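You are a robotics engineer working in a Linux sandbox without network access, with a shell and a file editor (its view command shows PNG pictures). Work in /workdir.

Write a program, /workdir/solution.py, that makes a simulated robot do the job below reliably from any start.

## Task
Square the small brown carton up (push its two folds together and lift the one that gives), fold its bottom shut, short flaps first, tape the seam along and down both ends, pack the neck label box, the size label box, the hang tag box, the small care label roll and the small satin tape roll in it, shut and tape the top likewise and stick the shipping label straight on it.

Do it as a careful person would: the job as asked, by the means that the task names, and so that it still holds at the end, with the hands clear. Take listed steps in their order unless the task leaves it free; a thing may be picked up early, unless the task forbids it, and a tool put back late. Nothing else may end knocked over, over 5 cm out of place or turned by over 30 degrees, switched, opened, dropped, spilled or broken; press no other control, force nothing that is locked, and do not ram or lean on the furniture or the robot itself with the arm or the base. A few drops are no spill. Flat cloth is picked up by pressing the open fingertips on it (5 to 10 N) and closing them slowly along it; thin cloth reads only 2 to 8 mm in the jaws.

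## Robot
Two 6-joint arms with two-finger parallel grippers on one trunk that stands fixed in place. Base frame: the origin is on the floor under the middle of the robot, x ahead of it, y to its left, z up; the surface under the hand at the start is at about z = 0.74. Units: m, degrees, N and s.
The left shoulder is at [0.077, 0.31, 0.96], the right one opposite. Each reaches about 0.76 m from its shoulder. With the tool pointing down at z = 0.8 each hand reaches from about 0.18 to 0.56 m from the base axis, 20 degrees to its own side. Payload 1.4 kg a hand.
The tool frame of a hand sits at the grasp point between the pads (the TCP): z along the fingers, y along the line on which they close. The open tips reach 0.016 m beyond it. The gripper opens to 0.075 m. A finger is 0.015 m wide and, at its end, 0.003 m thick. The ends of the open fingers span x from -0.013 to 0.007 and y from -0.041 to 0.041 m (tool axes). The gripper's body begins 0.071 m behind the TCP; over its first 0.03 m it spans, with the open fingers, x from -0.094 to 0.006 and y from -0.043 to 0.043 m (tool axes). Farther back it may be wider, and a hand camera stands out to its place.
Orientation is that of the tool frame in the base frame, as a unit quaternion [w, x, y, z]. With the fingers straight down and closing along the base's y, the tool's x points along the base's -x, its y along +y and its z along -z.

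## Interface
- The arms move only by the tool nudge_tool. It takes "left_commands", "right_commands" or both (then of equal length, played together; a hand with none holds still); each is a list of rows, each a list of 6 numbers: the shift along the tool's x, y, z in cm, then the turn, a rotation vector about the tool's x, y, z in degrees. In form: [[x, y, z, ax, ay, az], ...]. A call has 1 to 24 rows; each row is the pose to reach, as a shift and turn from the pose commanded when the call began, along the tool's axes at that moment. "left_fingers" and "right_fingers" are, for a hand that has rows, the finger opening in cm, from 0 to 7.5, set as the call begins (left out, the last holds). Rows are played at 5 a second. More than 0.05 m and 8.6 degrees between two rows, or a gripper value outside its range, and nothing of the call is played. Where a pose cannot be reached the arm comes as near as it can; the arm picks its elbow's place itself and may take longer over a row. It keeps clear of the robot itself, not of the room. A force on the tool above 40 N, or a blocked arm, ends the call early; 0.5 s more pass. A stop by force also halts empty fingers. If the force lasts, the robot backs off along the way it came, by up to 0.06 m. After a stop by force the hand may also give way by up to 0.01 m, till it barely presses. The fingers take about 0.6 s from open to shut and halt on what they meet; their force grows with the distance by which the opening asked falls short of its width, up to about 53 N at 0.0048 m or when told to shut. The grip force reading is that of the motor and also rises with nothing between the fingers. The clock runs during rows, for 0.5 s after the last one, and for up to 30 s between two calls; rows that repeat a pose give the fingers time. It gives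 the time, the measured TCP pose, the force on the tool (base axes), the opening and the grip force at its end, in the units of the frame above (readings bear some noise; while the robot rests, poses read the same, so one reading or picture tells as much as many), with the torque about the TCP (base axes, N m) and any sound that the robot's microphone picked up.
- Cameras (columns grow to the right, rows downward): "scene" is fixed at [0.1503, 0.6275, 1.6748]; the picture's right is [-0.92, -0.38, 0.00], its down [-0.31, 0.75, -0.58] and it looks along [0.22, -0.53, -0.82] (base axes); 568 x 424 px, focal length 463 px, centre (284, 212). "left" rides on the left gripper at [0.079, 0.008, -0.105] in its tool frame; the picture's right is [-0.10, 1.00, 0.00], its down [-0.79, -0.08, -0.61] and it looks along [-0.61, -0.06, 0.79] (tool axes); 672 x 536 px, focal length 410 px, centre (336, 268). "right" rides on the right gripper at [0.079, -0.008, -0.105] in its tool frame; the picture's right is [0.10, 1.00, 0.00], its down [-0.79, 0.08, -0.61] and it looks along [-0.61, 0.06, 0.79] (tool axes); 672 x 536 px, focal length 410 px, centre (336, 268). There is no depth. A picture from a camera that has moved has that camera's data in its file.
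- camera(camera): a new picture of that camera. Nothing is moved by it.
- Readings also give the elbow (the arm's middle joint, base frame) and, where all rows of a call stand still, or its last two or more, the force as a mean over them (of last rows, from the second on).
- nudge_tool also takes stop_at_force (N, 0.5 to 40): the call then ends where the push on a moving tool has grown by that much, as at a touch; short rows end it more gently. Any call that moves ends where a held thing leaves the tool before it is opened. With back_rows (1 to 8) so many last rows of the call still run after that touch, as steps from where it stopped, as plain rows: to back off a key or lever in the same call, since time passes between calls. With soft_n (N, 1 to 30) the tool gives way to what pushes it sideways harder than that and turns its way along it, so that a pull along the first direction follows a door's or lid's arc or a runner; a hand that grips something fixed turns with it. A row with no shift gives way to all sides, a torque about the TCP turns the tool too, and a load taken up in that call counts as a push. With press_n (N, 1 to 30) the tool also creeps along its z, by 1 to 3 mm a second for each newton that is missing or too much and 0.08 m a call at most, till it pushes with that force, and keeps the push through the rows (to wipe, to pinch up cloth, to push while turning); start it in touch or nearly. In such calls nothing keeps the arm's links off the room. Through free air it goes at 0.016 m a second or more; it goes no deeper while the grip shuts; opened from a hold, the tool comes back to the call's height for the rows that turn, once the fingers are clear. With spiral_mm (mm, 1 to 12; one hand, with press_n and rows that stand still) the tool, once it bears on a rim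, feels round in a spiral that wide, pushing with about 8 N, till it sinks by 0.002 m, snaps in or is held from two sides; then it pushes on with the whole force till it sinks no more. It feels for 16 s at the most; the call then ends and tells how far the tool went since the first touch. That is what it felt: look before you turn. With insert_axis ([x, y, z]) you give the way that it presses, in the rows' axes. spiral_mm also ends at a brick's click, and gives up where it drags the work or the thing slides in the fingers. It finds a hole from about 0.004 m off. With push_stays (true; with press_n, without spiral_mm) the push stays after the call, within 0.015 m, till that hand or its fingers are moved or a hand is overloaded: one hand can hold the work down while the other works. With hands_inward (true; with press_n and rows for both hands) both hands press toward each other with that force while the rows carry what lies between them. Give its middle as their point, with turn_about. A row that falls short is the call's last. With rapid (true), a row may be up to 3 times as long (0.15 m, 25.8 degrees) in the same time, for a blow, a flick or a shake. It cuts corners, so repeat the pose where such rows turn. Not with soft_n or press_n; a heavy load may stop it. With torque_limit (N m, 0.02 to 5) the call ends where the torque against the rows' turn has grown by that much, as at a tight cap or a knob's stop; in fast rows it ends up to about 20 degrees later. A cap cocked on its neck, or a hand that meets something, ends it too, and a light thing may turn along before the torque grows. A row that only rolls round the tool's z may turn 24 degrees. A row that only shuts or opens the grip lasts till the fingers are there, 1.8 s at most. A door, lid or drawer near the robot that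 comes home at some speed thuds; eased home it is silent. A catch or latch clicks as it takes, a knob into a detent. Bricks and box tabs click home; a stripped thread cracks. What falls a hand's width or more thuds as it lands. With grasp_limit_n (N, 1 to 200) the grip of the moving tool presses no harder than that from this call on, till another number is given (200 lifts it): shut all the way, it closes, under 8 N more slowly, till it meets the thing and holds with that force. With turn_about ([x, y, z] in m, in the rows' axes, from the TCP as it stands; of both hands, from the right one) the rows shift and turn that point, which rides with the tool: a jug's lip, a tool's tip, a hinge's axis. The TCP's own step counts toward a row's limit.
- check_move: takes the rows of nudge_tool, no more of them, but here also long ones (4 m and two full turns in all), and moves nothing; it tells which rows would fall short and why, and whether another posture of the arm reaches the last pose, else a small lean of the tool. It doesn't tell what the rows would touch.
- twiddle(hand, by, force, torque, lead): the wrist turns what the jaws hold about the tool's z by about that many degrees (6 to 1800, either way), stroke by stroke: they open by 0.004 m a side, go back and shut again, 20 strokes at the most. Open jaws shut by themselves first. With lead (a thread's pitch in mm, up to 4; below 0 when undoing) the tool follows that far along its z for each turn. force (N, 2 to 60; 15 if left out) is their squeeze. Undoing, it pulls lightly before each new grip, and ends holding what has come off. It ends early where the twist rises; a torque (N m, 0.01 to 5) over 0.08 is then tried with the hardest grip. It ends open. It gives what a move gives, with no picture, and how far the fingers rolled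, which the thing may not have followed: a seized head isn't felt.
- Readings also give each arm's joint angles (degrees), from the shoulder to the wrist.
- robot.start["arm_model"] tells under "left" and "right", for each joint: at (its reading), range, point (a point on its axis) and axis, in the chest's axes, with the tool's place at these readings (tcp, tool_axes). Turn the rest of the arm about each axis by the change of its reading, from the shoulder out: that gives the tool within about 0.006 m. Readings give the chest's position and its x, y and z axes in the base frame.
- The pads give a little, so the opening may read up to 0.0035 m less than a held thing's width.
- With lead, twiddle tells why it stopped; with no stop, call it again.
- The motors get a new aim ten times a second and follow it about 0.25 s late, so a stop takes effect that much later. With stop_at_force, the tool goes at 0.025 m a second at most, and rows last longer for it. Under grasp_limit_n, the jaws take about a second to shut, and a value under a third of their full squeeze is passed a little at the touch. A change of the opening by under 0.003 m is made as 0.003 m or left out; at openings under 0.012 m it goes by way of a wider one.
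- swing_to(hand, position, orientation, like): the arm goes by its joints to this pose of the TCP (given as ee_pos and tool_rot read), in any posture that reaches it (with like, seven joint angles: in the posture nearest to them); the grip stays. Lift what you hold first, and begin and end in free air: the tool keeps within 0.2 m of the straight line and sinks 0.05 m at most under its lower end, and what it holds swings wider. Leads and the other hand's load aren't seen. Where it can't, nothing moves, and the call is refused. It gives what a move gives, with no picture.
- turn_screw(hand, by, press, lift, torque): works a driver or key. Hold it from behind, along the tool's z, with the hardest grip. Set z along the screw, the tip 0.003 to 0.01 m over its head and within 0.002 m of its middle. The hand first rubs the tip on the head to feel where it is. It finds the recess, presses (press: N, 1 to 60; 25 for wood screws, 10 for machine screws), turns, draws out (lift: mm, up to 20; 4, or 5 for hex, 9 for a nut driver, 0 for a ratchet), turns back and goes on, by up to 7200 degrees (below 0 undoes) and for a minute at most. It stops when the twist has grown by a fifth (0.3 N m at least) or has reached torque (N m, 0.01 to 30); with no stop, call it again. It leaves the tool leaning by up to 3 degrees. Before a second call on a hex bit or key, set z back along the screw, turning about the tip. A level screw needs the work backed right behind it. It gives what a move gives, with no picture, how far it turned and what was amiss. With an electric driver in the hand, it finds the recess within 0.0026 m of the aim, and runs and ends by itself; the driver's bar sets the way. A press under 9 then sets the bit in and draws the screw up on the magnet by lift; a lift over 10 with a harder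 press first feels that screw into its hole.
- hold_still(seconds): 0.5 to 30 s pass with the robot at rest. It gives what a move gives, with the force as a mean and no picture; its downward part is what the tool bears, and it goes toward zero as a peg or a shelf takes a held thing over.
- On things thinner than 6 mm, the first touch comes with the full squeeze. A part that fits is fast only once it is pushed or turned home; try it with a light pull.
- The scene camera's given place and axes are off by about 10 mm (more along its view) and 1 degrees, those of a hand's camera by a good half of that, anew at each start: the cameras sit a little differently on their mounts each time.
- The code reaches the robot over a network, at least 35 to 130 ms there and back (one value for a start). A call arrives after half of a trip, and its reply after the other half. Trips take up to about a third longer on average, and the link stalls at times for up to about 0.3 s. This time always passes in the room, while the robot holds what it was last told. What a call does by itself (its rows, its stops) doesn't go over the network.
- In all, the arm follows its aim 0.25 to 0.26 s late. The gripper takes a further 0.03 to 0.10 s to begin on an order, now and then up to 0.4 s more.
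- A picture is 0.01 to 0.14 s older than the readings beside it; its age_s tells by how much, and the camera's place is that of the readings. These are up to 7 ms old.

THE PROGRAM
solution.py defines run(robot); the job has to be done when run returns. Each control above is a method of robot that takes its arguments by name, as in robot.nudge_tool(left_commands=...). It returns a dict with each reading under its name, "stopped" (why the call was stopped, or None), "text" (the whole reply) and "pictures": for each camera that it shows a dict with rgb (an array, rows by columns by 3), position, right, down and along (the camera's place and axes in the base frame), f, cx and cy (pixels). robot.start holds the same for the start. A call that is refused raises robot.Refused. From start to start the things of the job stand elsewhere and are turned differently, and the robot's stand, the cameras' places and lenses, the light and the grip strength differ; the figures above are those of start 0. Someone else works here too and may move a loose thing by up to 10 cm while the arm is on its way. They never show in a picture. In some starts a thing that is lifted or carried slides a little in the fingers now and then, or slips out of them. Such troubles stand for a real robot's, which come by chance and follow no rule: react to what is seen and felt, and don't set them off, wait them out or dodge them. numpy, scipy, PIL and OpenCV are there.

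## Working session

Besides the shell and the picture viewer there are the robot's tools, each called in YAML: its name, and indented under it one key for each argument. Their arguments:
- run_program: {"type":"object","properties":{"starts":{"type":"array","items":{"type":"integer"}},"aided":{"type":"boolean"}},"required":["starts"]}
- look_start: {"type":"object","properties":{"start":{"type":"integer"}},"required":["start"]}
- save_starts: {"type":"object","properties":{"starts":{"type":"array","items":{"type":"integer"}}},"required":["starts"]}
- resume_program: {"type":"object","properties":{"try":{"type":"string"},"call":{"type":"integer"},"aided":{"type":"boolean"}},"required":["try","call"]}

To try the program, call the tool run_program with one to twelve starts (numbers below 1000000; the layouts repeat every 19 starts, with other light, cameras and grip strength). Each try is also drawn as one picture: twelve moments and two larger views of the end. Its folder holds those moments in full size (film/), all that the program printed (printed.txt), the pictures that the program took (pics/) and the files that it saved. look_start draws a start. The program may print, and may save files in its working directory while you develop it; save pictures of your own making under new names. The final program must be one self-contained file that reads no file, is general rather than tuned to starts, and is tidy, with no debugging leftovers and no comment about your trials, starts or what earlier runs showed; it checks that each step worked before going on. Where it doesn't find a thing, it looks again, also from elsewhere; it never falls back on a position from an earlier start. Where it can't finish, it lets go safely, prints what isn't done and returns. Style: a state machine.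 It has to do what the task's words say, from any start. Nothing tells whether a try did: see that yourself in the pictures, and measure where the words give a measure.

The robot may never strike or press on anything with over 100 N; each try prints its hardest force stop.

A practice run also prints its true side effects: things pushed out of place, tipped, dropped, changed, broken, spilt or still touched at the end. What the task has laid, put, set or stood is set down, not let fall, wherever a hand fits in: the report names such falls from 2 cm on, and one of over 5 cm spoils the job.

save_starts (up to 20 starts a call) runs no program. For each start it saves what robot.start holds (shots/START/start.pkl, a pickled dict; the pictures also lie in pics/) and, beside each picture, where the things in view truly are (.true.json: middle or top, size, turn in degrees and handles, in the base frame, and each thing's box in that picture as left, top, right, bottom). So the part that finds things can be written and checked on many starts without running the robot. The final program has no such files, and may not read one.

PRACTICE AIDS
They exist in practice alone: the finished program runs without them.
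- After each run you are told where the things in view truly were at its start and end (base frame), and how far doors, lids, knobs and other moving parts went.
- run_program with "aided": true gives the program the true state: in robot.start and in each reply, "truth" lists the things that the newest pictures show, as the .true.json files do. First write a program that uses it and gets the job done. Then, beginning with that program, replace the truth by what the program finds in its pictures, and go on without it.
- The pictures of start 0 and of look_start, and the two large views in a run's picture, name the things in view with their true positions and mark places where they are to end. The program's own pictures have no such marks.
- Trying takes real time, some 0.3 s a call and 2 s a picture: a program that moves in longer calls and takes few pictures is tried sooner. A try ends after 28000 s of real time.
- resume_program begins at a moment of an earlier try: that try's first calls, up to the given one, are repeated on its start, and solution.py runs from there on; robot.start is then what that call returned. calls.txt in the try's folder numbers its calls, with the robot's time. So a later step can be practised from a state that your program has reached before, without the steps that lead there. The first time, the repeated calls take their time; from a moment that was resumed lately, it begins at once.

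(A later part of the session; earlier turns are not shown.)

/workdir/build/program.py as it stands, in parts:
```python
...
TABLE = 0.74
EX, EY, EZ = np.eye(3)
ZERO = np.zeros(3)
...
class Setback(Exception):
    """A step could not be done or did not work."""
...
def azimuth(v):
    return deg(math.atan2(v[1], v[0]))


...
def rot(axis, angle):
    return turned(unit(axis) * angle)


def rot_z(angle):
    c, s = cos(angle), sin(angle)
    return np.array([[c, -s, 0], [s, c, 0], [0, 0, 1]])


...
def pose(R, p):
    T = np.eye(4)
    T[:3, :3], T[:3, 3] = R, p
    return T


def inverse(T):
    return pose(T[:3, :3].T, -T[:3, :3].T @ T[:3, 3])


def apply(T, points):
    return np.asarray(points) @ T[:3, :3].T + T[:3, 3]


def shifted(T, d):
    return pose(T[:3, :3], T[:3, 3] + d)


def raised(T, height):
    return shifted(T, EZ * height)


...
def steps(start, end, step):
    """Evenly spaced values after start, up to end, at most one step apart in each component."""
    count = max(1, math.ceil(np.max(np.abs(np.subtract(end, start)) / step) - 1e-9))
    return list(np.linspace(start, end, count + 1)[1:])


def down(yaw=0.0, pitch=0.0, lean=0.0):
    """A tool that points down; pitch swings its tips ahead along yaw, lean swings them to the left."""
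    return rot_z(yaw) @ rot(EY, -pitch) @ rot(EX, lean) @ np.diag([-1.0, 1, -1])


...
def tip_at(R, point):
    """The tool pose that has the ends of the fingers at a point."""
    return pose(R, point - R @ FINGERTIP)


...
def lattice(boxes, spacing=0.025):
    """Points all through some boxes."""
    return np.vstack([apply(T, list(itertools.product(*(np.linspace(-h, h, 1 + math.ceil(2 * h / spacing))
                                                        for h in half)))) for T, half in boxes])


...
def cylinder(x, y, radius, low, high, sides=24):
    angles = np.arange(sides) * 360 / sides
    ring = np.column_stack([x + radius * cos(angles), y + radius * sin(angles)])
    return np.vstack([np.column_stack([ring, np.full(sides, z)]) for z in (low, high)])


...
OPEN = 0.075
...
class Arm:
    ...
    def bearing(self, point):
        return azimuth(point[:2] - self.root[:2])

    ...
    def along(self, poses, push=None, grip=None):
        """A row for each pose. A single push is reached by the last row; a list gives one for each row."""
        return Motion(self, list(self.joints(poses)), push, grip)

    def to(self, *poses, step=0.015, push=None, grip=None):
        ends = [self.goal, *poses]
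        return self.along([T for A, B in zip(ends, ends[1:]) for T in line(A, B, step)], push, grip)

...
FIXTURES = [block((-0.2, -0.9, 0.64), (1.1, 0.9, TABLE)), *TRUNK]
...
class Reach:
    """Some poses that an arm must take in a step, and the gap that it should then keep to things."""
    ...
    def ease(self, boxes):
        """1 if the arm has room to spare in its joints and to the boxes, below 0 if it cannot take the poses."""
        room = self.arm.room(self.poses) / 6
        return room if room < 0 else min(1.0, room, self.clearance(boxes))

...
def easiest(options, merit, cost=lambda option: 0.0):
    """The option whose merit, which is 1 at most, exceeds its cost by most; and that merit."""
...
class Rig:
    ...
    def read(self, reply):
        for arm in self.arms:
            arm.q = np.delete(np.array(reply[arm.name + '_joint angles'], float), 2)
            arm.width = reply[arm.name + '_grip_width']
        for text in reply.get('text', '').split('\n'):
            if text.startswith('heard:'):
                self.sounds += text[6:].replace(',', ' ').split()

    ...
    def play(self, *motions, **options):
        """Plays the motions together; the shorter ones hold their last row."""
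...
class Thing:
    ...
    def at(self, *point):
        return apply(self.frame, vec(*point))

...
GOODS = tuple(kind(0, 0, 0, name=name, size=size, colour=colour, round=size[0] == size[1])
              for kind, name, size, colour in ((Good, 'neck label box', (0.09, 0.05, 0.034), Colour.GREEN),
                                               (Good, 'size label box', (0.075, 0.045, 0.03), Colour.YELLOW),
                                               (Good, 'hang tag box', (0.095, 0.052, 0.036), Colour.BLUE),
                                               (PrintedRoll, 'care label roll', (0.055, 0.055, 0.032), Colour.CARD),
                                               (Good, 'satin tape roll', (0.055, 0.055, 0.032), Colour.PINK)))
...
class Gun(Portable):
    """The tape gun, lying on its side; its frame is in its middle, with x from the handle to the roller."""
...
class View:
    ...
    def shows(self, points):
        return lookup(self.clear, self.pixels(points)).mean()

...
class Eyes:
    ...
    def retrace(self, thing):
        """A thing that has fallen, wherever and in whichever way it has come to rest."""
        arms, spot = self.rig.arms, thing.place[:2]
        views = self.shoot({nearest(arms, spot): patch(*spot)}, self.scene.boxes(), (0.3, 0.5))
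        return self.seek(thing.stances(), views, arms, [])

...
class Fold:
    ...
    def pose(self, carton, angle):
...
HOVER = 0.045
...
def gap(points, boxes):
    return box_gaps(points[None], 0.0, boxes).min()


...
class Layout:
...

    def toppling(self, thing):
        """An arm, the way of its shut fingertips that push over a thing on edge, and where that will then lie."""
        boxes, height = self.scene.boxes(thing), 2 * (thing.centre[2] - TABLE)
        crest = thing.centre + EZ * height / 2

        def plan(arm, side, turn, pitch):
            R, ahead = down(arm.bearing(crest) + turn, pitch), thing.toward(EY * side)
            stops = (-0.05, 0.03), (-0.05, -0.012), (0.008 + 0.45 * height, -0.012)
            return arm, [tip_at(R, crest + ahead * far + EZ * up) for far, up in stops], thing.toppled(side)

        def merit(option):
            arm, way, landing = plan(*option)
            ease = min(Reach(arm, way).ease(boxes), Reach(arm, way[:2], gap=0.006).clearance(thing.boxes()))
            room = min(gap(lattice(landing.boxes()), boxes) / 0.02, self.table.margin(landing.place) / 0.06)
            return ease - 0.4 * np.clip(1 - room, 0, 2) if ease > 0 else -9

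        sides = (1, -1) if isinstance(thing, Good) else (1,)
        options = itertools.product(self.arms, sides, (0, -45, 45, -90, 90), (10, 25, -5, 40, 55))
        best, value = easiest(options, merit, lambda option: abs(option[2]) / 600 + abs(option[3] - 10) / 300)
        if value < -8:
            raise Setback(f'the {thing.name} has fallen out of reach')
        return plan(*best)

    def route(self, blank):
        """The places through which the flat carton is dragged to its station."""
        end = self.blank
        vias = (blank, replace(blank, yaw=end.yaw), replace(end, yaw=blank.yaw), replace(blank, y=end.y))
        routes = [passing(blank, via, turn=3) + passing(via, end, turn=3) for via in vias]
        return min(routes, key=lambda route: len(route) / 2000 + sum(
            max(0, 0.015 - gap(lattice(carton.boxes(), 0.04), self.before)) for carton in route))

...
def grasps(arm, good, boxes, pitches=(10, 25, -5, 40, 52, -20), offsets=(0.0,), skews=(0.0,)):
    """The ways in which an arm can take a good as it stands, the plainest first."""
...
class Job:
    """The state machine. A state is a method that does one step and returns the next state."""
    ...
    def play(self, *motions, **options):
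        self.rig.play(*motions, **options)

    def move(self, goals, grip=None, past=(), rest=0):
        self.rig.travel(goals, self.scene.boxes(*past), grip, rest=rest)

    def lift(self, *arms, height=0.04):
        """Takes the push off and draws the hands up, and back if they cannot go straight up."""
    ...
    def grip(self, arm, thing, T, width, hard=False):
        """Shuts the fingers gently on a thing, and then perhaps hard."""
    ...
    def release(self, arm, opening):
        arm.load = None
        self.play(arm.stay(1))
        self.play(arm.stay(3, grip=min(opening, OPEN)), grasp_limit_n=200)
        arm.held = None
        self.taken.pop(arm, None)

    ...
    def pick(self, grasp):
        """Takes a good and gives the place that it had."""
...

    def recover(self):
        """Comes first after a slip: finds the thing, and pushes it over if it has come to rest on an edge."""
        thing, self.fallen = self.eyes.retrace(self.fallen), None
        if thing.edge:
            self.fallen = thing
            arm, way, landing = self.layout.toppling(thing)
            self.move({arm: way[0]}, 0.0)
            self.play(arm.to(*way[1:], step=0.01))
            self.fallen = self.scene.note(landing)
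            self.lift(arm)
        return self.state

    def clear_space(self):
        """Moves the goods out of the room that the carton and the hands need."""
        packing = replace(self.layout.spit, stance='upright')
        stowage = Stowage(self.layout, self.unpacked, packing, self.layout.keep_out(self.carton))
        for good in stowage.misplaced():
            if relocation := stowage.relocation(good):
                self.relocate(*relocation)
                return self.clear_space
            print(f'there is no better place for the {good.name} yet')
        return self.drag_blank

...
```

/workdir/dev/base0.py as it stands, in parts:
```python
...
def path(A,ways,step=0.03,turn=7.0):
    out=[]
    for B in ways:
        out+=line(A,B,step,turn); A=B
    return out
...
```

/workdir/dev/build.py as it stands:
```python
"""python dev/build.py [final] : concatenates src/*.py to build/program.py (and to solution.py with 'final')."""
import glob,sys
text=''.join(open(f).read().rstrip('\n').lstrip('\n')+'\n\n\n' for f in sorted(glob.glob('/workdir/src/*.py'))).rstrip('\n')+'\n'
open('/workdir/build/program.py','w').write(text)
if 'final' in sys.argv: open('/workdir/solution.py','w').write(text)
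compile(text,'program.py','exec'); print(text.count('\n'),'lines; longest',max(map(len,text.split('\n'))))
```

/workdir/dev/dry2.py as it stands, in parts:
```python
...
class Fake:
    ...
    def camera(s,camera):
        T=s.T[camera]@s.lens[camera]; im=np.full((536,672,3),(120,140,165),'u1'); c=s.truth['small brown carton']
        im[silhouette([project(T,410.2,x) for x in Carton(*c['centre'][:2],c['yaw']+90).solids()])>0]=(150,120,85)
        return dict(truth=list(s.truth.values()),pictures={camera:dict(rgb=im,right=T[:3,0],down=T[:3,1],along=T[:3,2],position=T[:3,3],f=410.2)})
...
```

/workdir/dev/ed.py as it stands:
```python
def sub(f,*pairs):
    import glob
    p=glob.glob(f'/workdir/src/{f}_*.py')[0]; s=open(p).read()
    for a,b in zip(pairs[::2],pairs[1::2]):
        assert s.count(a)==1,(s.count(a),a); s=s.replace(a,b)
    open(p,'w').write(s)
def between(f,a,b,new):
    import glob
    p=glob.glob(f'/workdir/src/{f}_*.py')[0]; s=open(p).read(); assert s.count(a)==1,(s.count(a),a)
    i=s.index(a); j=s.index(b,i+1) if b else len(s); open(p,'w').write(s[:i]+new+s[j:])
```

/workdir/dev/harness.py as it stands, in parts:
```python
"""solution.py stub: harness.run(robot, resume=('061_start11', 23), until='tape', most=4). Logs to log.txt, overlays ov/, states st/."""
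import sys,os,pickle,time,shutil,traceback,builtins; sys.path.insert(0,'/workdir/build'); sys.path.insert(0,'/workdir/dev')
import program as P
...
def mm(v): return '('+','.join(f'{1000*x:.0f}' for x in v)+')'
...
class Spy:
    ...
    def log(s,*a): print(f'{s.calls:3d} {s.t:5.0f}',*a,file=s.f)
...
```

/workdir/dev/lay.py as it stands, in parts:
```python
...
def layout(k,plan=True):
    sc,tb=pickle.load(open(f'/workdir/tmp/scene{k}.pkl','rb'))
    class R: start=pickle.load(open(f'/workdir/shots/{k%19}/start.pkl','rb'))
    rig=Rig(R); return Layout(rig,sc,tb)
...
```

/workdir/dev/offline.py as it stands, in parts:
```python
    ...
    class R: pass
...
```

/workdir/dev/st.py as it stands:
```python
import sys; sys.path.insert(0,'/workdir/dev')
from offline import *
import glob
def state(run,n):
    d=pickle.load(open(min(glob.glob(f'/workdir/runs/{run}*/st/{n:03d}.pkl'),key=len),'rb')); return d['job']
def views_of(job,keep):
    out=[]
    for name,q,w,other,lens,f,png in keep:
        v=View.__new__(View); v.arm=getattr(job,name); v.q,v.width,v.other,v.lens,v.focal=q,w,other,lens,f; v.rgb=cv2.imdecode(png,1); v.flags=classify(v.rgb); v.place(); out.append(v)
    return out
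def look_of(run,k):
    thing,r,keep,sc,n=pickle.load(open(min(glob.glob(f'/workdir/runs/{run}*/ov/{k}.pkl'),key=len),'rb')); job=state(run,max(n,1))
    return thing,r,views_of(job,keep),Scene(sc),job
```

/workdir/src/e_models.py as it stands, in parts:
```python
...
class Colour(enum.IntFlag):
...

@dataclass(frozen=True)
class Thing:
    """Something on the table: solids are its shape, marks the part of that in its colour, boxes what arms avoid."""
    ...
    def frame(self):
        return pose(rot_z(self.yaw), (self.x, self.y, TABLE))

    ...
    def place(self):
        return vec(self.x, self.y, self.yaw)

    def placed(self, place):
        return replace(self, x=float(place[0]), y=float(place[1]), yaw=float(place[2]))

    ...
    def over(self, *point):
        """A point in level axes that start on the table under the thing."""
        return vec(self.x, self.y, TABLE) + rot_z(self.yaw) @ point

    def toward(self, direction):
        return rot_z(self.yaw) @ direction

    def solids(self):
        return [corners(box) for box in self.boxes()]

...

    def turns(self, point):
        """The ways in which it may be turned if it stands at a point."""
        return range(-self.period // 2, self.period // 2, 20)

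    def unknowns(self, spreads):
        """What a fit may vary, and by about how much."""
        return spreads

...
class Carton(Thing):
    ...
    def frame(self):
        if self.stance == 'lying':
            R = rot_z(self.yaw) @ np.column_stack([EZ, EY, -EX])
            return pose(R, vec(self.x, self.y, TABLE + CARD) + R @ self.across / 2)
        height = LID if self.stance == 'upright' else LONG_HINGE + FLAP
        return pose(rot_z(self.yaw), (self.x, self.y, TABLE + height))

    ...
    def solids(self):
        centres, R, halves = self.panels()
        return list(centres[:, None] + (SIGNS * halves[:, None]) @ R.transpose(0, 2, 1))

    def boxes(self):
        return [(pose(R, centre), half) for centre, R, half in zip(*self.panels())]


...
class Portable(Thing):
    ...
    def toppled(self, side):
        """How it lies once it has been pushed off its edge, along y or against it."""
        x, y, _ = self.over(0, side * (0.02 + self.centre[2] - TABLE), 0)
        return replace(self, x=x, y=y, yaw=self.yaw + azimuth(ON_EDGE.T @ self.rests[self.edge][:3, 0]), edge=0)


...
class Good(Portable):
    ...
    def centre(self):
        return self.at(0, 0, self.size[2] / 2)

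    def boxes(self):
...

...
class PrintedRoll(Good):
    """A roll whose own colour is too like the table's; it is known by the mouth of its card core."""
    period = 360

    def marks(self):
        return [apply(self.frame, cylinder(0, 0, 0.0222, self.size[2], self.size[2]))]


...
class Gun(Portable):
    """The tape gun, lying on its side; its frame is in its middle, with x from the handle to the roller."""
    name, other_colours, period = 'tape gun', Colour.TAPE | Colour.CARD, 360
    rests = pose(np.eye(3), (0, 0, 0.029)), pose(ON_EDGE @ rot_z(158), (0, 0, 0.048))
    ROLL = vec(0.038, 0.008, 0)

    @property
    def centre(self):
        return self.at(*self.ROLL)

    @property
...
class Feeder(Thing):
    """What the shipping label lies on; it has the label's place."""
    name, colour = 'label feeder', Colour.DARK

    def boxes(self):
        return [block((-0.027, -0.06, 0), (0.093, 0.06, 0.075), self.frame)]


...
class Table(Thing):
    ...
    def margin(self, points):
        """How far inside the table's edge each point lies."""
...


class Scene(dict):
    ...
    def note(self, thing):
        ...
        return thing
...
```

```bash
cd /workdir; for k in 45 46 39 44; do echo == $k; grep -E "DROP|PRINT|recover|find q" runs/095_start$k/log.txt | awk '$1>60' | grep -v "shoot/travel" | sed 's/  */ /g; s/:\[[0-9]*\]//; s/| err (0,0,0).*//; s/ label//; s/\[ov/[/' | cut -c1-110 | awk '/find q0\.[0-4]/{next} {print}'; done
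```

```text
== 45
 66 101 DROP neck box 2 -> ('(293,166,757)', 30.0, 0)
 66 101 PRINT clear_space: a move was stopped (practice tip)
 69 105 STATE 2 clear_space (recover)
 71 109 find q0.79 neck box (283,171) 30.7 | err (-1,-1) z757 0 tilt 0 [9]
 75 114 find q0.81 neck box (280,171) 30.4 | err (2,-2) z757 0 tilt 0 [12]
 85 136 DROP hang tag box 1 -> ('(607,4,758)', -97.0, 0)
 85 136 PRINT clear_space: a move was stopped (practice tip)
 88 140 STATE 4 clear_space (recover)
 90 143 find q0.86 hang tag box (599,15) -96.0 | err (-0,-3) z758 -0 tilt 0 [16]
 94 147 find q0.91 hang tag box (599,12) -96.8 | err (0,1) z758 1 tilt 0 [19]
 98 158 PRINT clear_space: the hang tag box is not where it was
122 200 DROP care roll 1 -> ('(421,300,756)', -88.0, 0)
122 200 PRINT clear_space: a move was stopped (practice tip)
125 204 STATE 8 clear_space (recover)
127 210 find q0.75 care roll (411,308) -90.0 | err (-3,-2) z756 3 tilt 0 [27]
131 215 find q0.92 care roll (408,307) -90.0 | err (1,-1) z756 3 tilt 0 [29]
== 46
 71 114 DROP neck box 2 -> ('(457,240,757)', -111.0, 0)
 71 114 PRINT clear_space: a move was stopped (practice tip)
 74 118 STATE 2 clear_space (recover)
 76 120 find q0.84 neck box (465,246) 68.4 | err (1,-6) z757 0 tilt 0 [9]
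 80 124 find q0.94 neck box (462,246) 69.0 | err (4,-6) z757 -1 tilt 0 [12]
102 164 DROP size box 1 -> ('(713,247,755)', 141.0, 0)
102 164 PRINT clear_space: a move was stopped (practice tip)
105 168 STATE 5 clear_space (recover)
107 170 find q0.82 size box (723,247) -38.1 | err (-1,-2) z755 -2 tilt 0 [18]
111 174 find q0.91 size box (722,248) -38.6 | err (-0,-4) z755 -1 tilt 0 [21]
124 204 DROP hang tag box 2 -> ('(722,-47,758)', 19.0, 0)
124 204 PRINT clear_space: a move was stopped (practice tip)
127 208 STATE 7 clear_space (recover)
129 210 find q0.84 hang tag box (732,-46) 19.2 | err (-4,-4) z758 -1 tilt 0 [26]
133 215 find q0.91 hang tag box (732,-49) 19.1 | err (-4,-1) z758 -1 tilt 0 [29]
154 254 DROP care roll 1 -> ('(548,121,756)', 166.0, 0)
154 254 PRINT clear_space: a move was stopped (practice tip)
157 258 STATE 10 clear_space (recover)
159 261 find q0.75 care roll (553,124) -90.0 | err (2,-3) z756 -105 tilt 0 [35]
159 261 find q0.66 care roll (540,125) 88.6 EDGE1 | err (15,-5) z756 77 tilt 0 [36]
163 266 find q0.90 care roll (555,123) -90.0 | err (0,-3) z756 -105 tilt 0 [37]
== 39
 61 79 find q0.97 board (511,-373) -42.1 | [0]
 61 79 find q0.67 tape gun (-25,-643) -20.1 | [1]
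 63 87 find q0.88 tape gun (-13,-620) -62.4 | err (4,-3) z769 1 tilt 0 [2]
 63 87 find q0.88 shipping (196,-533) -65.1 | err (2,3) z815 -1 tilt 0 [3]
 63 87 find q0.88 neck box (318,27) 42.7 | err (-0,-1) z757 -0 tilt 0 [4]
 63 87 find q0.89 size box (424,105) 9.1 | err (-2,-2) z755 0 tilt 0 [5]
 63 87 find q0.83 hang tag box (433,-310) 2.1 | err (1,3) z758 0 tilt 0 [6]
 63 87 find q0.90 satin tape roll (513,-238) 0.0 | err (-0,1) z756 -67 tilt 0 [7]
 63 87 find q0.85 care roll (558,-103) 0.0 | err (-2,0) z756 -15 tilt 0 [8]
 84 128 DROP size box 1 -> ('(430,119,755)', -16.0, 0)
 84 128 PRINT clear_space: a move was stopped (practice tip)
 87 132 STATE 3 clear_space (recover)
 89 136 find q0.83 size box (429,124) -16.3 | err (-0,-3) z755 1 tilt 0 [12]
 93 140 find q0.94 size box (430,124) -16.1 | err (-1,-2) z755 0 tilt 0 [15]
 95 147 PRINT clear_space: the size box is not where it was
119 189 DROP hang tag box 2 -> ('(419,-318,758)', -133.0, 0)
119 189 PRINT clear_space: a move was stopped (practice tip)
122 193 STATE 7 clear_space (recover)
131 201 find q0.87 hang tag box (424,-316) 47.2 | err (-3,1) z758 0 tilt 0 [22]
131 201 find q0.77 hang tag box (418,-310) 47.3 EDGE1 | err (3,-5) z758 0 tilt 0 [23]
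137 207 find q0.94 hang tag box (424,-318) 46.8 | err (-2,3) z758 1 tilt 0 [25]
163 252 DROP care roll 1 -> ('(541,-75,756)', -5.0, 0)
163 252 PRINT clear_space: a move was stopped (practice tip)
166 256 STATE 10 clear_space (recover)
168 260 find q0.75 care roll (543,-78) -90.0 | err (-1,6) z756 85 tilt 0 [32]
172 265 find q0.92 care roll (545,-72) -90.0 | err (-4,1) z756 85 tilt 0 [34]
172 265 find q0.55 care roll (799,31) 22.8 EDGE1 | err (-257,-103) z756 -27 tilt 0 [35]
183 283 PRINT there is no better place for the satin tape roll yet
== 44
 66 83 find q0.89 board (622,232) -4.4 | [0]
 66 83 find q0.91 tape gun (328,-424) -8.3 | [1]
 66 83 find q0.93 shipping (513,-228) -2.2 | err (-0,5) z815 -0 tilt 0 [2]
 66 83 find q0.94 neck box (422,203) -78.8 | err (0,-1) z757 1 tilt 0 [3]
 66 83 find q0.82 size box (225,435) -61.0 | err (-1,-3) z755 1 tilt 0 [4]
 66 83 find q0.75 hang tag box (442,455) -13.4 | err (-2,-3) z758 -1 tilt 0 [5]
 68 91 find q0.84 hang tag box (438,455) -14.0 | err (2,-3) z758 -0 tilt 0 [6]
 68 91 find q0.87 satin tape roll (263,279) 0.0 | err (1,-2) z756 -45 tilt 0 [7]
 68 91 find q0.71 care roll (401,333) 0.0 | err (1,-3) z756 -14 tilt 0 [8]
 70 94 find q0.77 care roll (403,332) 0.0 | err (-2,-2) z756 -14 tilt 0 [9]
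 80 121 PRINT clear_space: a move was stopped (out of reach)
 90 135 PRINT clear_space: the neck box is not where it was
```

```bash
cd /workdir && grep -n "STATE 1 " runs/095_start45/log.txt; cat > dev/tip.py <<'E'
import sys; sys.path.insert(0,'/workdir/dev')
import harness
from harness import *
def upend(job,name):
    spy=job.rig.robot; good=job.scene[name]; left=job.left; best=None
    for p0,p1 in ((-20,62),(-25,58),(-14,66),(-8,70)):
        for g in grasps(left,good,job.scene.boxes(good),[p0],[0.0 if good.round else 0.02]):
            if best: break
            G=inverse(g.good.frame)@g.pose(g.good)
            for out in (0.0,0.04,0.08,0.12):
                F=g.good.frame.copy(); F[:3,:3]=F[:3,:3]@rot(EY,-(p1-p0)); pts=apply(F@inverse(g.good.frame),np.vstack(g.good.solids()))
                F[:2,3]+=good.place[:2]-pts.mean(0)[:2]+g.good.toward(EX*out)[:2]; F[2,3]+=TABLE+0.004-pts[:,2].min()
                if Reach(left,[F@G,raised(F@G,0.05)],0.07,gap=0.002).ease(job.scene.boxes(good)+FIXTURES[:1])>0.1: best=g,F@G,pts.mean(0),out; break
    if not best: spy.log('PRINT no way',name); return False
    g,T,_,out=best; job.pick(g); job.play(left.to(raised(left.goal,0.04))); job.play(left.to(raised(T,0.06),T,step=0.012)); job.release(left,OPEN)
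    job.play(left.to(shifted(T,-T[:3,2]*0.05+EZ*0.02),shifted(T,-T[:3,2]*0.06+EZ*0.1)))
    job.fallen=job.scene.note(good.placed((*g.good.over(out,0,0)[:2],g.good.yaw))); truth(job,name); return True
def truth(job,name):
    spy=job.rig.robot; spy.camera(camera='scene'); R=next((v for n,v in spy.truth.items() if n.endswith(name)),None)
    spy.log('DROP',name,'->',R and (mm(R['centre']),R['yaw'],R.get('tilt')))
def script(names):
    def edit(job):
        todo=list(names)
        def tipping():
            if not todo: return None
            name=todo.pop(0)
            if name.startswith('side '):
                name=name[5:]
                if upend(job,name):
                    t=job.eyes.retrace(job.fallen); c=t.centre; R=down(job.left.bearing(c),15); d=t.toward(EX); d*=np.sign(d@(c-job.left.root))*-1
                    way=[tip_at(R,c+d*f+EZ*u) for f,u in ((-0.055,0.08),(-0.055,0.033),(0.03,0.033))]
                    job.move({job.left:way[0]},0.0); job.play(job.left.to(*way[1:],step=0.008)); job.lift(job.left); truth(job,name)
            else: upend(job,name)
            return tipping
        Job.tipping=lambda self: tipping() and self.tipping
        Job.tipping.__name__='tipping'; job.state=job.tipping
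    return edit
E
cat > solution.py <<'E'
import sys; sys.path.insert(0,'/workdir/dev')
import harness, tip
def run(robot):
    harness.run(robot, resume=('095_start45',1), most=5, edit=tip.script(['care label roll','neck label box','side size label box','side neck label box']), stop_on=('not found',))
E
```

```text
33: 56    76 STATE 1 clear_space
```

resume_program:
  try: "095_start45"
  call: 56
  aided: true

```text
start 45: the program ran to its end; ended at 236 s after 88 calls; force stops 0; side effects: none; picture: runs/096_start45/film.png
truly, at the start (base frame, m): small brown carton middle [0.335, -0.003, 0.742], turned -87.0 degrees; neck label box middle [0.322, 0.181, 0.757], turned -19.0 degrees; small brown carton inside top [0.29, -0.006, 0.818], turned -87.0 degrees; size label box middle [0.365, 0.431, 0.755], turned -167.0 degrees; hang tag box middle [0.584, 0.002, 0.758], turned -90.0 degrees; small care label roll middle [0.416, 0.265, 0.756], turned -94.0 degrees; small satin tape roll middle [0.654, 0.303, 0.756], turned -13.0 degrees; shipping label middle [0.668, -0.317, 0.815], turned -88.0 degrees; small brown carton left top flap middle [0.418, 0.036, 0.748], turned to 0.0 degrees (shut 90.0, open 0.0); small brown carton left wall middle [0.333, 0.032, 0.748], turned to 2.0 degrees (shut 90.0, open 0.0); red tape gun middle [0.435, -0.449, 0.769], turned 11.0 degrees; small brown carton front top flap middle [0.423, 0.001, 0.742], turned to 0.0 degrees (shut 90.0, open 0.0); small brown carton left bottom flap middle [0.248, 0.027, 0.748], turned to 0.0 degrees (shut 90.0, open 0.0); small brown carton front bottom flap middle [0.246, -0.008, 0.742], turned to 0.0 degrees (shut 90.0, open 0.0); small brown carton right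 bottom flap middle [0.26, -0.193, 0.744], turned to -0.0 degrees (shut 90.0, open 0.0); small brown carton right wall middle [0.345, -0.188, 0.744], turned to 2.0 degrees (shut 90.0, open 0.0)
truly, at the end (base frame, m): small brown carton middle [0.335, -0.003, 0.742], turned -87.0 degrees; neck label box middle [0.32, 0.264, 0.757], turned 156.0 degrees; size label box middle [0.355, 0.43, 0.777], turned 13.0 degrees; hang tag box middle [0.584, 0.002, 0.758], turned -90.0 degrees; small care label roll middle [0.435, 0.26, 0.756], turned -88.0 degrees; small satin tape roll middle [0.654, 0.303, 0.756], turned -13.0 degrees; shipping label middle [0.668, -0.317, 0.815], turned -88.0 degrees; red tape gun middle [0.435, -0.449, 0.769], turned 11.0 degrees; small brown carton left wall middle [0.333, 0.032, 0.748], turned to 2.0 degrees (shut 90.0, open 0.0); small brown carton left bottom flap middle [0.248, 0.027, 0.748], turned to 0.0 degrees (shut 90.0, open 0.0); small brown carton left top flap middle [0.418, 0.036, 0.748], turned to 0.0 degrees (shut 90.0, open 0.0); small brown carton front bottom flap middle [0.246, -0.008, 0.742], turned to 0.0 degrees (shut 90.0, open 0.0); small brown carton front top flap middle [0.423, 0.001, 0.742], turned to 0.0 degrees (shut 90.0, open 0.0); small brown carton right wall middle [0.345, -0.188, 0.744], turned to 2.0 degrees (shut 90.0, open 0.0); small brown carton back bottom flap middle [0.254, -0.158, 0.751], turned to 0.0 degrees (shut 90.0, open 0.0); small brown carton back wall middle [0.343, -0.153, 0.751], turned to 178.0 degrees (shut 90.0, open 0.0)
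truly, parts that move: small brown carton left top flap turns from 90 (shut) to 0 (open) degrees: 0 at the start, 0 to 0 on the way, 0 at the end; small brown carton left wall turns from 90 (shut) to 0 (open) degrees: 2 at the start, 2 to 2 on the way, 2 at the end; small brown carton front top flap turns from 90 (shut) to 0 (open) degrees: 0 at the start, 0 to 0 on the way, 0 at the end; small brown carton left bottom flap turns from 90 (shut) to 0 (open) degrees: 0 at the start, 0 to 0 on the way, 0 at the end; small brown carton front bottom flap turns from 90 (shut) to 0 (open) degrees: 0 at the start, 0 to 0 on the way, 0 at the end; small brown carton right bottom flap turns from 90 (shut) to 0 (open) degrees: -0 at the start, -0 to -0 on the way, -0 at the end; small brown carton right wall turns from 90 (shut) to 0 (open) degrees: 2 at the start, 2 to 2 on the way, 2 at the end; small brown carton back bottom flap turns from 90 (shut) to 0 (open) degrees: 0 at the start, 0 to 0 on the way, 0 at the end
145 tipping: the neck label box is not where it was
165 tipping: the left hand cannot reach a pose
end 11 None 0
```

```bash
cd /workdir && grep -E "DROP|PRINT|recover|find q|Error|TEXT" runs/096*/log.txt | grep -v "shoot/travel\|let_go" | sed 's/  */ /g; s/:\[[0-9]*\]//; s/| err ([-0-9]*,[-0-9]*,[-0-9]*).*//; s/ label//; s/\[ov/[/' | cut -c1-110
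```

```text
 67 97 DROP care roll -> ('(415,263,768)', -95.0, 90)
 67 97 STATE 2 tipping (recover)
 69 102 find q0.29 care roll (122,274) -90.0 | err (281,-6) z768 -4 tilt 90 [1]
 69 102 find q0.75 care roll (402,271) -95.1 EDGE1 | err (1,-3) z768 1 tilt 90 [2]
 73 107 find q0.23 care roll (187,308) -90.0 | err (216,-40) z768 -4 tilt 90 [3]
 73 107 find q0.85 care roll (402,273) -94.1 EDGE1 | err (1,-4) z768 -0 tilt 90 [4]
 74 110 recover/travel L lag(-3,1,-0) 
 75 113 recover L lag(-2,-1,1) F[-9, 1, 2] w0.0 
 76 114 recover/lift L lag(1,-0,-2) F[0, -2, -4] w0.0 
 76 114 STATE 3 tipping (recover)
 78 119 find q0.20 care roll (154,238) -90.0 | err (305,27) z767 -4 tilt 90 [5]
 78 119 find q0.75 care roll (458,266) -95.1 EDGE1 | err (1,-1) z767 1 tilt 90 [6]
 82 124 find q0.18 care roll (279,768) -90.0 | err (180,-503) z767 -4 tilt 90 [7]
 82 124 find q0.71 care roll (426,268) 85.3 EDGE1 | err (33,-4) z767 -179 tilt 90 [8]
 83 129 recover/travel L lag(-1,2,-4) 
 84 133 recover L lag(-5,-1,-2) F[7, 0, -3] w0.0 
 85 134 recover/lift L lag(2,-0,-2) F[0, 0, -4] w0.0 
 85 134 STATE 4 tipping (recover)
 87 137 find q0.75 care roll (422,268) -90.0 | err (1,-3) z756 3 tilt 180 [9]
 87 137 find q0.44 care roll (169,360) 89.3 EDGE1 | err (253,-95) z756 -176 tilt 180 [10]
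 91 142 find q0.92 care roll (421,270) -90.0 | err (2,-4) z756 3 tilt 180 [11]
 91 142 find q0.00 care roll (379,272) -90.0 EDGE1 | err (44,-6) z756 3 tilt 180 [12]
 93 145 PRINT tipping: the neck box is not where it was
105 165 PRINT tipping: the left hand cannot reach a pose
119 191 DROP neck box -> ('(361,187,785)', 164.0, 90)
121 194 find q0.35 neck box (368,171) -44.5 | err (-18,21) z785 29 tilt 90 [16]
121 194 find q0.31 neck box (368,171) -59.6 EDGE1 | err (-18,21) z785 44 tilt 90 [17]
121 194 find q0.84 neck box (349,193) 72.5 EDGE2 | err (1,-1) z785 -88 tilt 90 [18]
125 199 find q0.35 neck box (364,207) 70.4 | err (-14,-15) z785 -86 tilt 90 [19]
125 199 find q0.27 neck box (362,205) 59.7 EDGE1 | err (-12,-14) z785 -75 tilt 90 [20]
125 199 find q0.91 neck box (348,193) 73.6 EDGE2 | err (2,-1) z785 -89 tilt 90 [21]
129 209 DROP neck box -> ('(379,238,785)', 116.0, 90)
129 209 STATE 8 tipping (recover)
131 211 find q0.58 neck box (412,244) 65.3 | err (-45,-1) z785 52 tilt 90 [22]
131 211 find q0.59 neck box (407,247) 66.3 EDGE1 | err (-40,-4) z785 51 tilt 90 [23]
131 211 find q0.66 neck box (369,244) 65.8 EDGE2 | err (-2,-1) z785 51 tilt 90 [24]
135 216 find q0.53 neck box (382,259) 66.8 | err (-15,-16) z785 50 tilt 90 [25]
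135 216 find q0.23 neck box (384,257) 49.8 EDGE1 | err (-17,-14) z785 67 tilt 90 [26]
135 216 find q0.90 neck box (367,244) 66.0 EDGE2 | err (0,-1) z785 51 tilt 90 [27]
136 221 recover/travel L lag(-1,1,-1) 
137 224 recover L lag(-3,0,-3) F[6, -2, 0] w0.0 
138 226 recover/lift L lag(-1,-0,-1) F[0, -2, -4] w0.0 
138 226 STATE 9 tipping (recover)
140 231 find q0.87 neck box (307,270) -23.4 | err (1,-2) z757 0 tilt 180 [28]
140 231 find q0.37 neck box (305,270) -32.2 EDGE1 | err (3,-2) z757 9 tilt 180 [29]
140 231 find q0.55 neck box (310,262) -23.4 EDGE2 | err (-2,6) z757 0 tilt 180 [30]
144 236 find q0.95 neck box (308,271) -22.7 | err (0,-3) z757 -0 tilt 180 [31]
144 236 find q0.26 neck box (309,271) -12.9 EDGE1 | err (-2,-3) z757 -10 tilt 180 [32]
144 236 find q0.35 neck box (301,281) -22.2 EDGE2 | err (6,-13) z757 -1 tilt 180 [33]
```

```bash
cd /workdir && python - <<'E'
import sys; sys.path.insert(0,'dev')
from ed import *
sub('e','''    period = 360

    def marks(self):
        return [apply(self.frame, cylinder(0, 0, 0.0222''','''
    def turns(self, point):
        """On edge, it is the mouth toward the robot that shows."""
        return azimuth(point) + np.arange(-170, 0, 20) if self.edge else [self.yaw]

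    def marks(self):
        return [apply(self.frame, cylinder(0, 0, 0.0222''','''        """How it lies once it has been pushed off its edge, along y or against it."""
        x, y, _ = self.over(0, side * (0.02 + self.centre[2] - TABLE), 0)''','''        """How it lies once it has been tipped off its edge, along y or against it."""
        x, y, _ = self.over(0, side * (self.thickness / 2 + self.centre[2] - TABLE), 0)''',
'''        return self.at(0, 0, self.size[2] / 2)
''','''        return self.at(0, 0, self.thickness / 2)

    @property
    def thickness(self):
        return self.size[2]
''','''    name, other_colours, period = 'tape gun', Colour.TAPE | Colour.CARD, 360''','''    name, other_colours, period, thickness = 'tape gun', Colour.TAPE | Colour.CARD, 360, 0.053''')
sub('i','''@dataclass(frozen=True)
class Berth:''','''def tipping_poses(thing, side, yaw, pitch):
    """The way down onto a thing on edge, the tilt that takes it past its balance, and the way off it."""
    half, middle = thing.thickness / 2, thing.centre[2] - TABLE
    T = tip_at(down(thing.yaw + yaw, pitch), thing.centre + EZ * (middle - 0.018))
    hinge = pose(rot_z(thing.yaw), thing.over(0, side * half, 0))
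    tilts = [hinge @ pose(rot(-EX * side, angle), ZERO) @ inverse(hinge) @ T
             for angle in steps(0, azimuth((middle, half)) + 14, 6)]
    return [raised(T, HOVER), T, *tilts, shifted(tilts[-1], EZ * 0.01 - tilts[-1][:3, 2] * 0.045)]


@dataclass(frozen=True)
class Berth:''')
between('j','''    def toppling(self''','''    def route(self''','''    def tipping(self, thing):
        """An arm and its way to tip over a thing that stands on edge, and how that will then lie."""
        def merit(option):
            arm, side, *hand = option
            ease, flat = Reach(arm, tipping_poses(thing, side, *hand), OPEN, gap=0.008).ease(boxes), thing.toppled(side)
            room = min(gap(lattice(flat.boxes()), boxes) / 0.02, self.table.margin(flat.place) / 0.06)
            return ease - 0.4 * np.clip(1 - room, 0, 2) if ease > 0 else -9

        boxes, sides = self.scene.boxes(thing), (1, -1) if isinstance(thing, Good) else (1,)
        options = itertools.product(self.arms, sides, (0, 180), (10, 25, -5, 40, -20, 55))
        (arm, side, *hand), value = easiest(options, merit, lambda option: abs(option[3] - 10) / 300)
        if value < -8:
            raise Setback(f'the {thing.name} has fallen out of reach')
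        return arm, tipping_poses(thing, side, *hand), thing.toppled(side)

''')
between('k','''    def recover(self)''','''    def clear_space(''','''    def recover(self):
        """Comes first after a slip: finds the thing, and tips it over if it has come to rest on an edge."""
        thing = self.fallen = self.eyes.retrace(self.fallen)
        if not thing.edge:
            self.fallen = None
            return self.state
        arm, (hover, T, *tilts, off), flat = self.layout.tipping(thing)
        self.move({arm: hover}, OPEN)
        self.grip(arm, thing, T, thing.thickness)
        self.play(arm.along(tilts))
        self.release(arm, thing.thickness + 0.025)
        self.fallen = self.scene.note(flat)
        self.play(arm.to(off))
        return self.state

''')
E
python dev/build.py; cat > tmp/tp.py <<'E'
import sys; sys.path.insert(0,'/workdir/dev')
from st import *
job=state('095_start45',1); L=job.layout
for n in list(job.scene):
    if n not in ('table','board','label feeder'): del job.scene[n]
for g,e in ((GOODS[0],1),(GOODS[0],2),(GOODS[4],1),(Gun(0,0,0),1)):
    print(g.name,e)
    for x in (.65,.55,.45,.35,.25):
        row=''
        for y in (.5,.35,.2,.05,-.1,-.25,-.4):
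            ok=0
            for yaw in range(0,360,45):
                try: L.tipping(replace(g,x=x,y=y,yaw=yaw,edge=e)); ok+=1
                except Setback: pass
            row+=f' {ok}'
        print(x,row)
E
python tmp/tp.py
```

```text
2979 lines; longest 120
neck label box 1
0.65  0 6 6 6 6 0 2
0.55  2 8 8 8 8 8 8
0.45  8 8 8 8 8 8 8
0.35  8 8 8 8 8 8 8
0.25  6 8 6 8 8 6 4
neck label box 2
0.65  0 6 6 6 4 2 2
0.55  2 8 8 8 8 8 8
0.45  8 8 8 8 8 8 8
0.35  8 8 8 8 8 8 8
0.25  8 8 8 8 8 8 6
satin tape roll 1
0.65  0 6 6 6 6 0 2
0.55  2 8 8 8 8 8 8
0.45  8 8 8 8 8 8 8
0.35  8 8 8 8 8 8 8
0.25  8 8 8 8 8 8 6
tape gun 1
0.65  0 3 4 3 3 3 4
0.55  2 4 6 7 7 5 6
0.45  6 6 7 7 7 7 6
0.35  6 6 7 8 8 7 6
0.25  7 5 6 6 6 6 4
```

```bash
cd /workdir && python - <<'E'
s=open('dev/tip.py').read()
a=s.index("                    t=job.eyes.retrace"); b=s.index("            else: upend")
s=s[:a]+'''                    t=job.eyes.retrace(job.fallen); L,W,H=t.size; fake=replace(t,size=(L,H,W),yaw=t.yaw+90)
                    arm,(hover,T,*tilts,off),flat=job.layout.tipping(fake)
                    job.move({arm:hover},OPEN); job.grip(arm,fake,T,W); job.play(arm.along(tilts)); job.release(arm,OPEN); job.play(arm.to(off)); truth(job,name)
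                    job.fallen=job.scene.note(replace(flat,size=t.size))
'''+s[b:]
open('dev/tip.py','w').write(s)
E
sed -i "s/\['care label roll'.*box'\]/['care label roll','neck label box','side neck label box','side neck label box','care label roll']/" solution.py; cat solution.py | tail -1
```

```text
    harness.run(robot, resume=('095_start45',1), most=5, edit=tip.script(['care label roll','neck label box','side neck label box','side neck label box','care label roll']), stop_on=('not found',))
```

resume_program:
  try: "095_start45"
  call: 56
  aided: true

```text
start 45: the program ran to its end; ended at 300 s after 140 calls; force stops 0; side effects: none; picture: runs/097_start45/film.png
truly, at the start (base frame, m): small brown carton middle [0.335, -0.003, 0.742], turned -87.0 degrees; neck label box middle [0.322, 0.181, 0.757], turned -19.0 degrees; small brown carton inside top [0.29, -0.006, 0.818], turned -87.0 degrees; size label box middle [0.365, 0.431, 0.755], turned -167.0 degrees; hang tag box middle [0.584, 0.002, 0.758], turned -90.0 degrees; small care label roll middle [0.416, 0.265, 0.756], turned -94.0 degrees; small satin tape roll middle [0.654, 0.303, 0.756], turned -13.0 degrees; shipping label middle [0.668, -0.317, 0.815], turned -88.0 degrees; small brown carton left top flap middle [0.418, 0.036, 0.748], turned to 0.0 degrees (shut 90.0, open 0.0); small brown carton left wall middle [0.333, 0.032, 0.748], turned to 2.0 degrees (shut 90.0, open 0.0); red tape gun middle [0.435, -0.449, 0.769], turned 11.0 degrees; small brown carton front top flap middle [0.423, 0.001, 0.742], turned to 0.0 degrees (shut 90.0, open 0.0); small brown carton left bottom flap middle [0.248, 0.027, 0.748], turned to 0.0 degrees (shut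 90.0, open 0.0); small brown carton front bottom flap middle [0.246, -0.008, 0.742], turned to 0.0 degrees (shut 90.0, open 0.0); small brown carton right bottom flap middle [0.26, -0.193, 0.744], turned to -0.0 degrees (shut 90.0, open 0.0); small brown carton right wall middle [0.345, -0.188, 0.744], turned to 2.0 degrees (shut 90.0, open 0.0)
truly, at the end (base frame, m): small brown carton middle [0.335, -0.004, 0.742], turned -87.0 degrees; neck label box middle [0.294, 0.249, 0.765], turned -64.0 degrees; small brown carton inside top [0.29, -0.007, 0.818], turned -87.0 degrees; size label box middle [0.365, 0.431, 0.755], turned -167.0 degrees; hang tag box middle [0.584, 0.002, 0.758], turned -90.0 degrees; small care label roll middle [0.364, 0.271, 0.756], turned -99.0 degrees; small satin tape roll middle [0.654, 0.303, 0.756], turned -13.0 degrees; shipping label middle [0.668, -0.317, 0.815], turned -88.0 degrees; small brown carton left wall middle [0.333, 0.031, 0.748], turned to 2.0 degrees (shut 90.0, open 0.0); small brown carton left bottom flap middle [0.248, 0.026, 0.748], turned to 0.0 degrees (shut 90.0, open 0.0); small brown carton front bottom flap middle [0.246, -0.009, 0.742], turned to 0.0 degrees (shut 90.0, open 0.0); red tape gun middle [0.435, -0.449, 0.769], turned 11.0 degrees
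truly, parts that move: small brown carton left top flap turns from 90 (shut) to 0 (open) degrees: 0 at the start, 0 to 0 on the way, 0 at the end; small brown carton left wall turns from 90 (shut) to 0 (open) degrees: 2 at the start, 2 to 2 on the way, 2 at the end; small brown carton front top flap turns from 90 (shut) to 0 (open) degrees: 0 at the start, 0 to 0 on the way, 0 at the end; small brown carton left bottom flap turns from 90 (shut) to 0 (open) degrees: 0 at the start, 0 to 0 on the way, 0 at the end; small brown carton front bottom flap turns from 90 (shut) to 0 (open) degrees: 0 at the start, 0 to 0 on the way, 0 at the end; small brown carton right bottom flap turns from 90 (shut) to 0 (open) degrees: -0 at the start, -0 to -0 on the way, -0 at the end; small brown carton right wall turns from 90 (shut) to 0 (open) degrees: 2 at the start, 2 to 2 on the way, 2 at the end; small brown carton back bottom flap turns from 90 (shut) to 0 (open) degrees: 0 at the start, 0 to 0 on the way, 0 at the end
134 tipping: the neck label box is not where it was
261 recover: the neck label box has fallen out of reach
273 recover: the neck label box has fallen out of reach
284 recover: the neck label box has fallen out of reach
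296 recover: the neck label box has fallen out of reach
end 13 tipping 0
```

```bash
cd /workdir && grep -E "DROP|PRINT|recover|find q|Error|TEXT" runs/097*/log.txt | grep -v "shoot/travel\|let_go\|q0.[0-5]\|/travel\|release" | sed 's/  */ /g; s/:\[[0-9]*\]//; s/| err ([-0-9]*,[-0-9]*,[-0-9]*).*//; s/ label//; s/\[ov/[/' | cut -c1-110
```

```text
 67 97 DROP care roll -> ('(415,262,768)', -95.0, 90)
 67 97 STATE 2 tipping (recover)
 69 102 find q0.75 care roll (402,270) -94.9 EDGE1 | err (1,-2) z768 1 tilt 90 [2]
 73 107 find q0.88 care roll (402,271) -93.9 EDGE1 | err (1,-4) z768 -0 tilt 90 [4]
 75 111 recover/grip L lag(-5,-2,-1) F[0, -1, 3] w74.7 
 76 115 recover/grip L lag(-3,-2,-2) F[-1, 0, 4] w31.7 
 77 117 recover L lag(-5,-4,-1) F[1, -2, 6] w31.9 
 80 121 recover L lag(3,-0,4) F[-1, -4, -5] w56.8 
 80 121 STATE 3 tipping (recover)
 82 125 find q0.75 care roll (354,277) -90.0 | err (-2,-2) z756 -8 tilt 180 [5]
 86 130 find q0.91 care roll (352,278) -90.0 | err (-0,-2) z756 -8 tilt 180 [7]
 88 134 PRINT tipping: the neck box is not where it was
102 156 DROP neck box -> ('(361,187,785)', 163.0, 90)
104 159 find q0.79 neck box (350,193) 71.8 EDGE2 | err (-0,-1) z785 -88 tilt 90 [13]
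108 164 find q0.86 neck box (349,193) 73.3 EDGE2 | err (1,-1) z785 -89 tilt 90 [16]
116 179 DROP neck box -> ('(337,116,771)', -120.0, 94)
116 179 STATE 6 tipping (recover)
118 184 find q0.62 neck box (332,117) 65.8 EDGE1 | err (-5,4) z771 -5 tilt 94 [18]
122 189 find q0.72 neck box (327,119) 60.5 EDGE1 | err (-0,1) z771 0 tilt 94 [21]
124 193 recover/grip L lag(-5,-0,0) F[1, 1, 3] w75.0 
125 197 recover/grip L lag(-5,-0,-2) F[-2, 1, 4] w33.8 
126 200 recover L lag(-10,-0,-2) F[1, 1, 4] w33.5 
129 204 recover L lag(0,1,-2) F[3, -2, -5] w59.5 
129 204 STATE 7 tipping (recover)
131 208 find q0.78 neck box (285,152) 48.3 | err (-0,-1) z761 1 tilt 175 [23]
135 213 find q0.69 neck box (282,153) 47.6 | err (3,-3) z761 1 tilt 175 [26]
146 232 DROP neck box -> ('(337,198,785)', -135.0, 90)
148 236 find q0.78 neck box (327,203) -44.2 EDGE2 | err (-2,-1) z785 -90 tilt 90 [32]
152 242 find q0.93 neck box (324,204) -44.5 EDGE2 | err (1,-1) z785 -90 tilt 90 [35]
160 254 DROP neck box -> ('(294,249,765)', -64.0, 90)
160 254 STATE 9 tipping (recover)
162 256 find q0.87 neck box (282,254) -62.7 EDGE1 | err (-0,-2) z765 -0 tilt 90 [37]
166 261 find q0.94 neck box (280,254) -63.0 EDGE1 | err (2,-1) z765 -0 tilt 90 [40]
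166 261 PRINT recover: the neck box has fallen out of reach
169 265 STATE 10 tipping (recover)
171 269 find q0.83 neck box (284,255) -62.5 EDGE1 | err (-2,-2) z765 -1 tilt 90 [43]
175 273 find q0.94 neck box (282,254) -63.1 EDGE1 | err (0,-2) z765 -0 tilt 90 [46]
175 273 PRINT recover: the neck box has fallen out of reach
178 278 STATE 11 tipping (recover)
180 280 find q0.82 neck box (283,255) -62.5 EDGE1 | err (-1,-2) z765 -1 tilt 90 [49]
184 284 find q0.94 neck box (282,254) -63.1 EDGE1 | err (0,-2) z765 -0 tilt 90 [52]
184 284 PRINT recover: the neck box has fallen out of reach
187 289 STATE 12 tipping (recover)
189 291 find q0.84 neck box (283,254) -62.6 EDGE1 | err (-1,-2) z765 -1 tilt 90 [55]
193 296 find q0.94 neck box (281,254) -63.1 EDGE1 | err (1,-2) z765 -0 tilt 90 [58]
193 296 PRINT recover: the neck box has fallen out of reach
196 300 STATE 13 tipping (recover)
```

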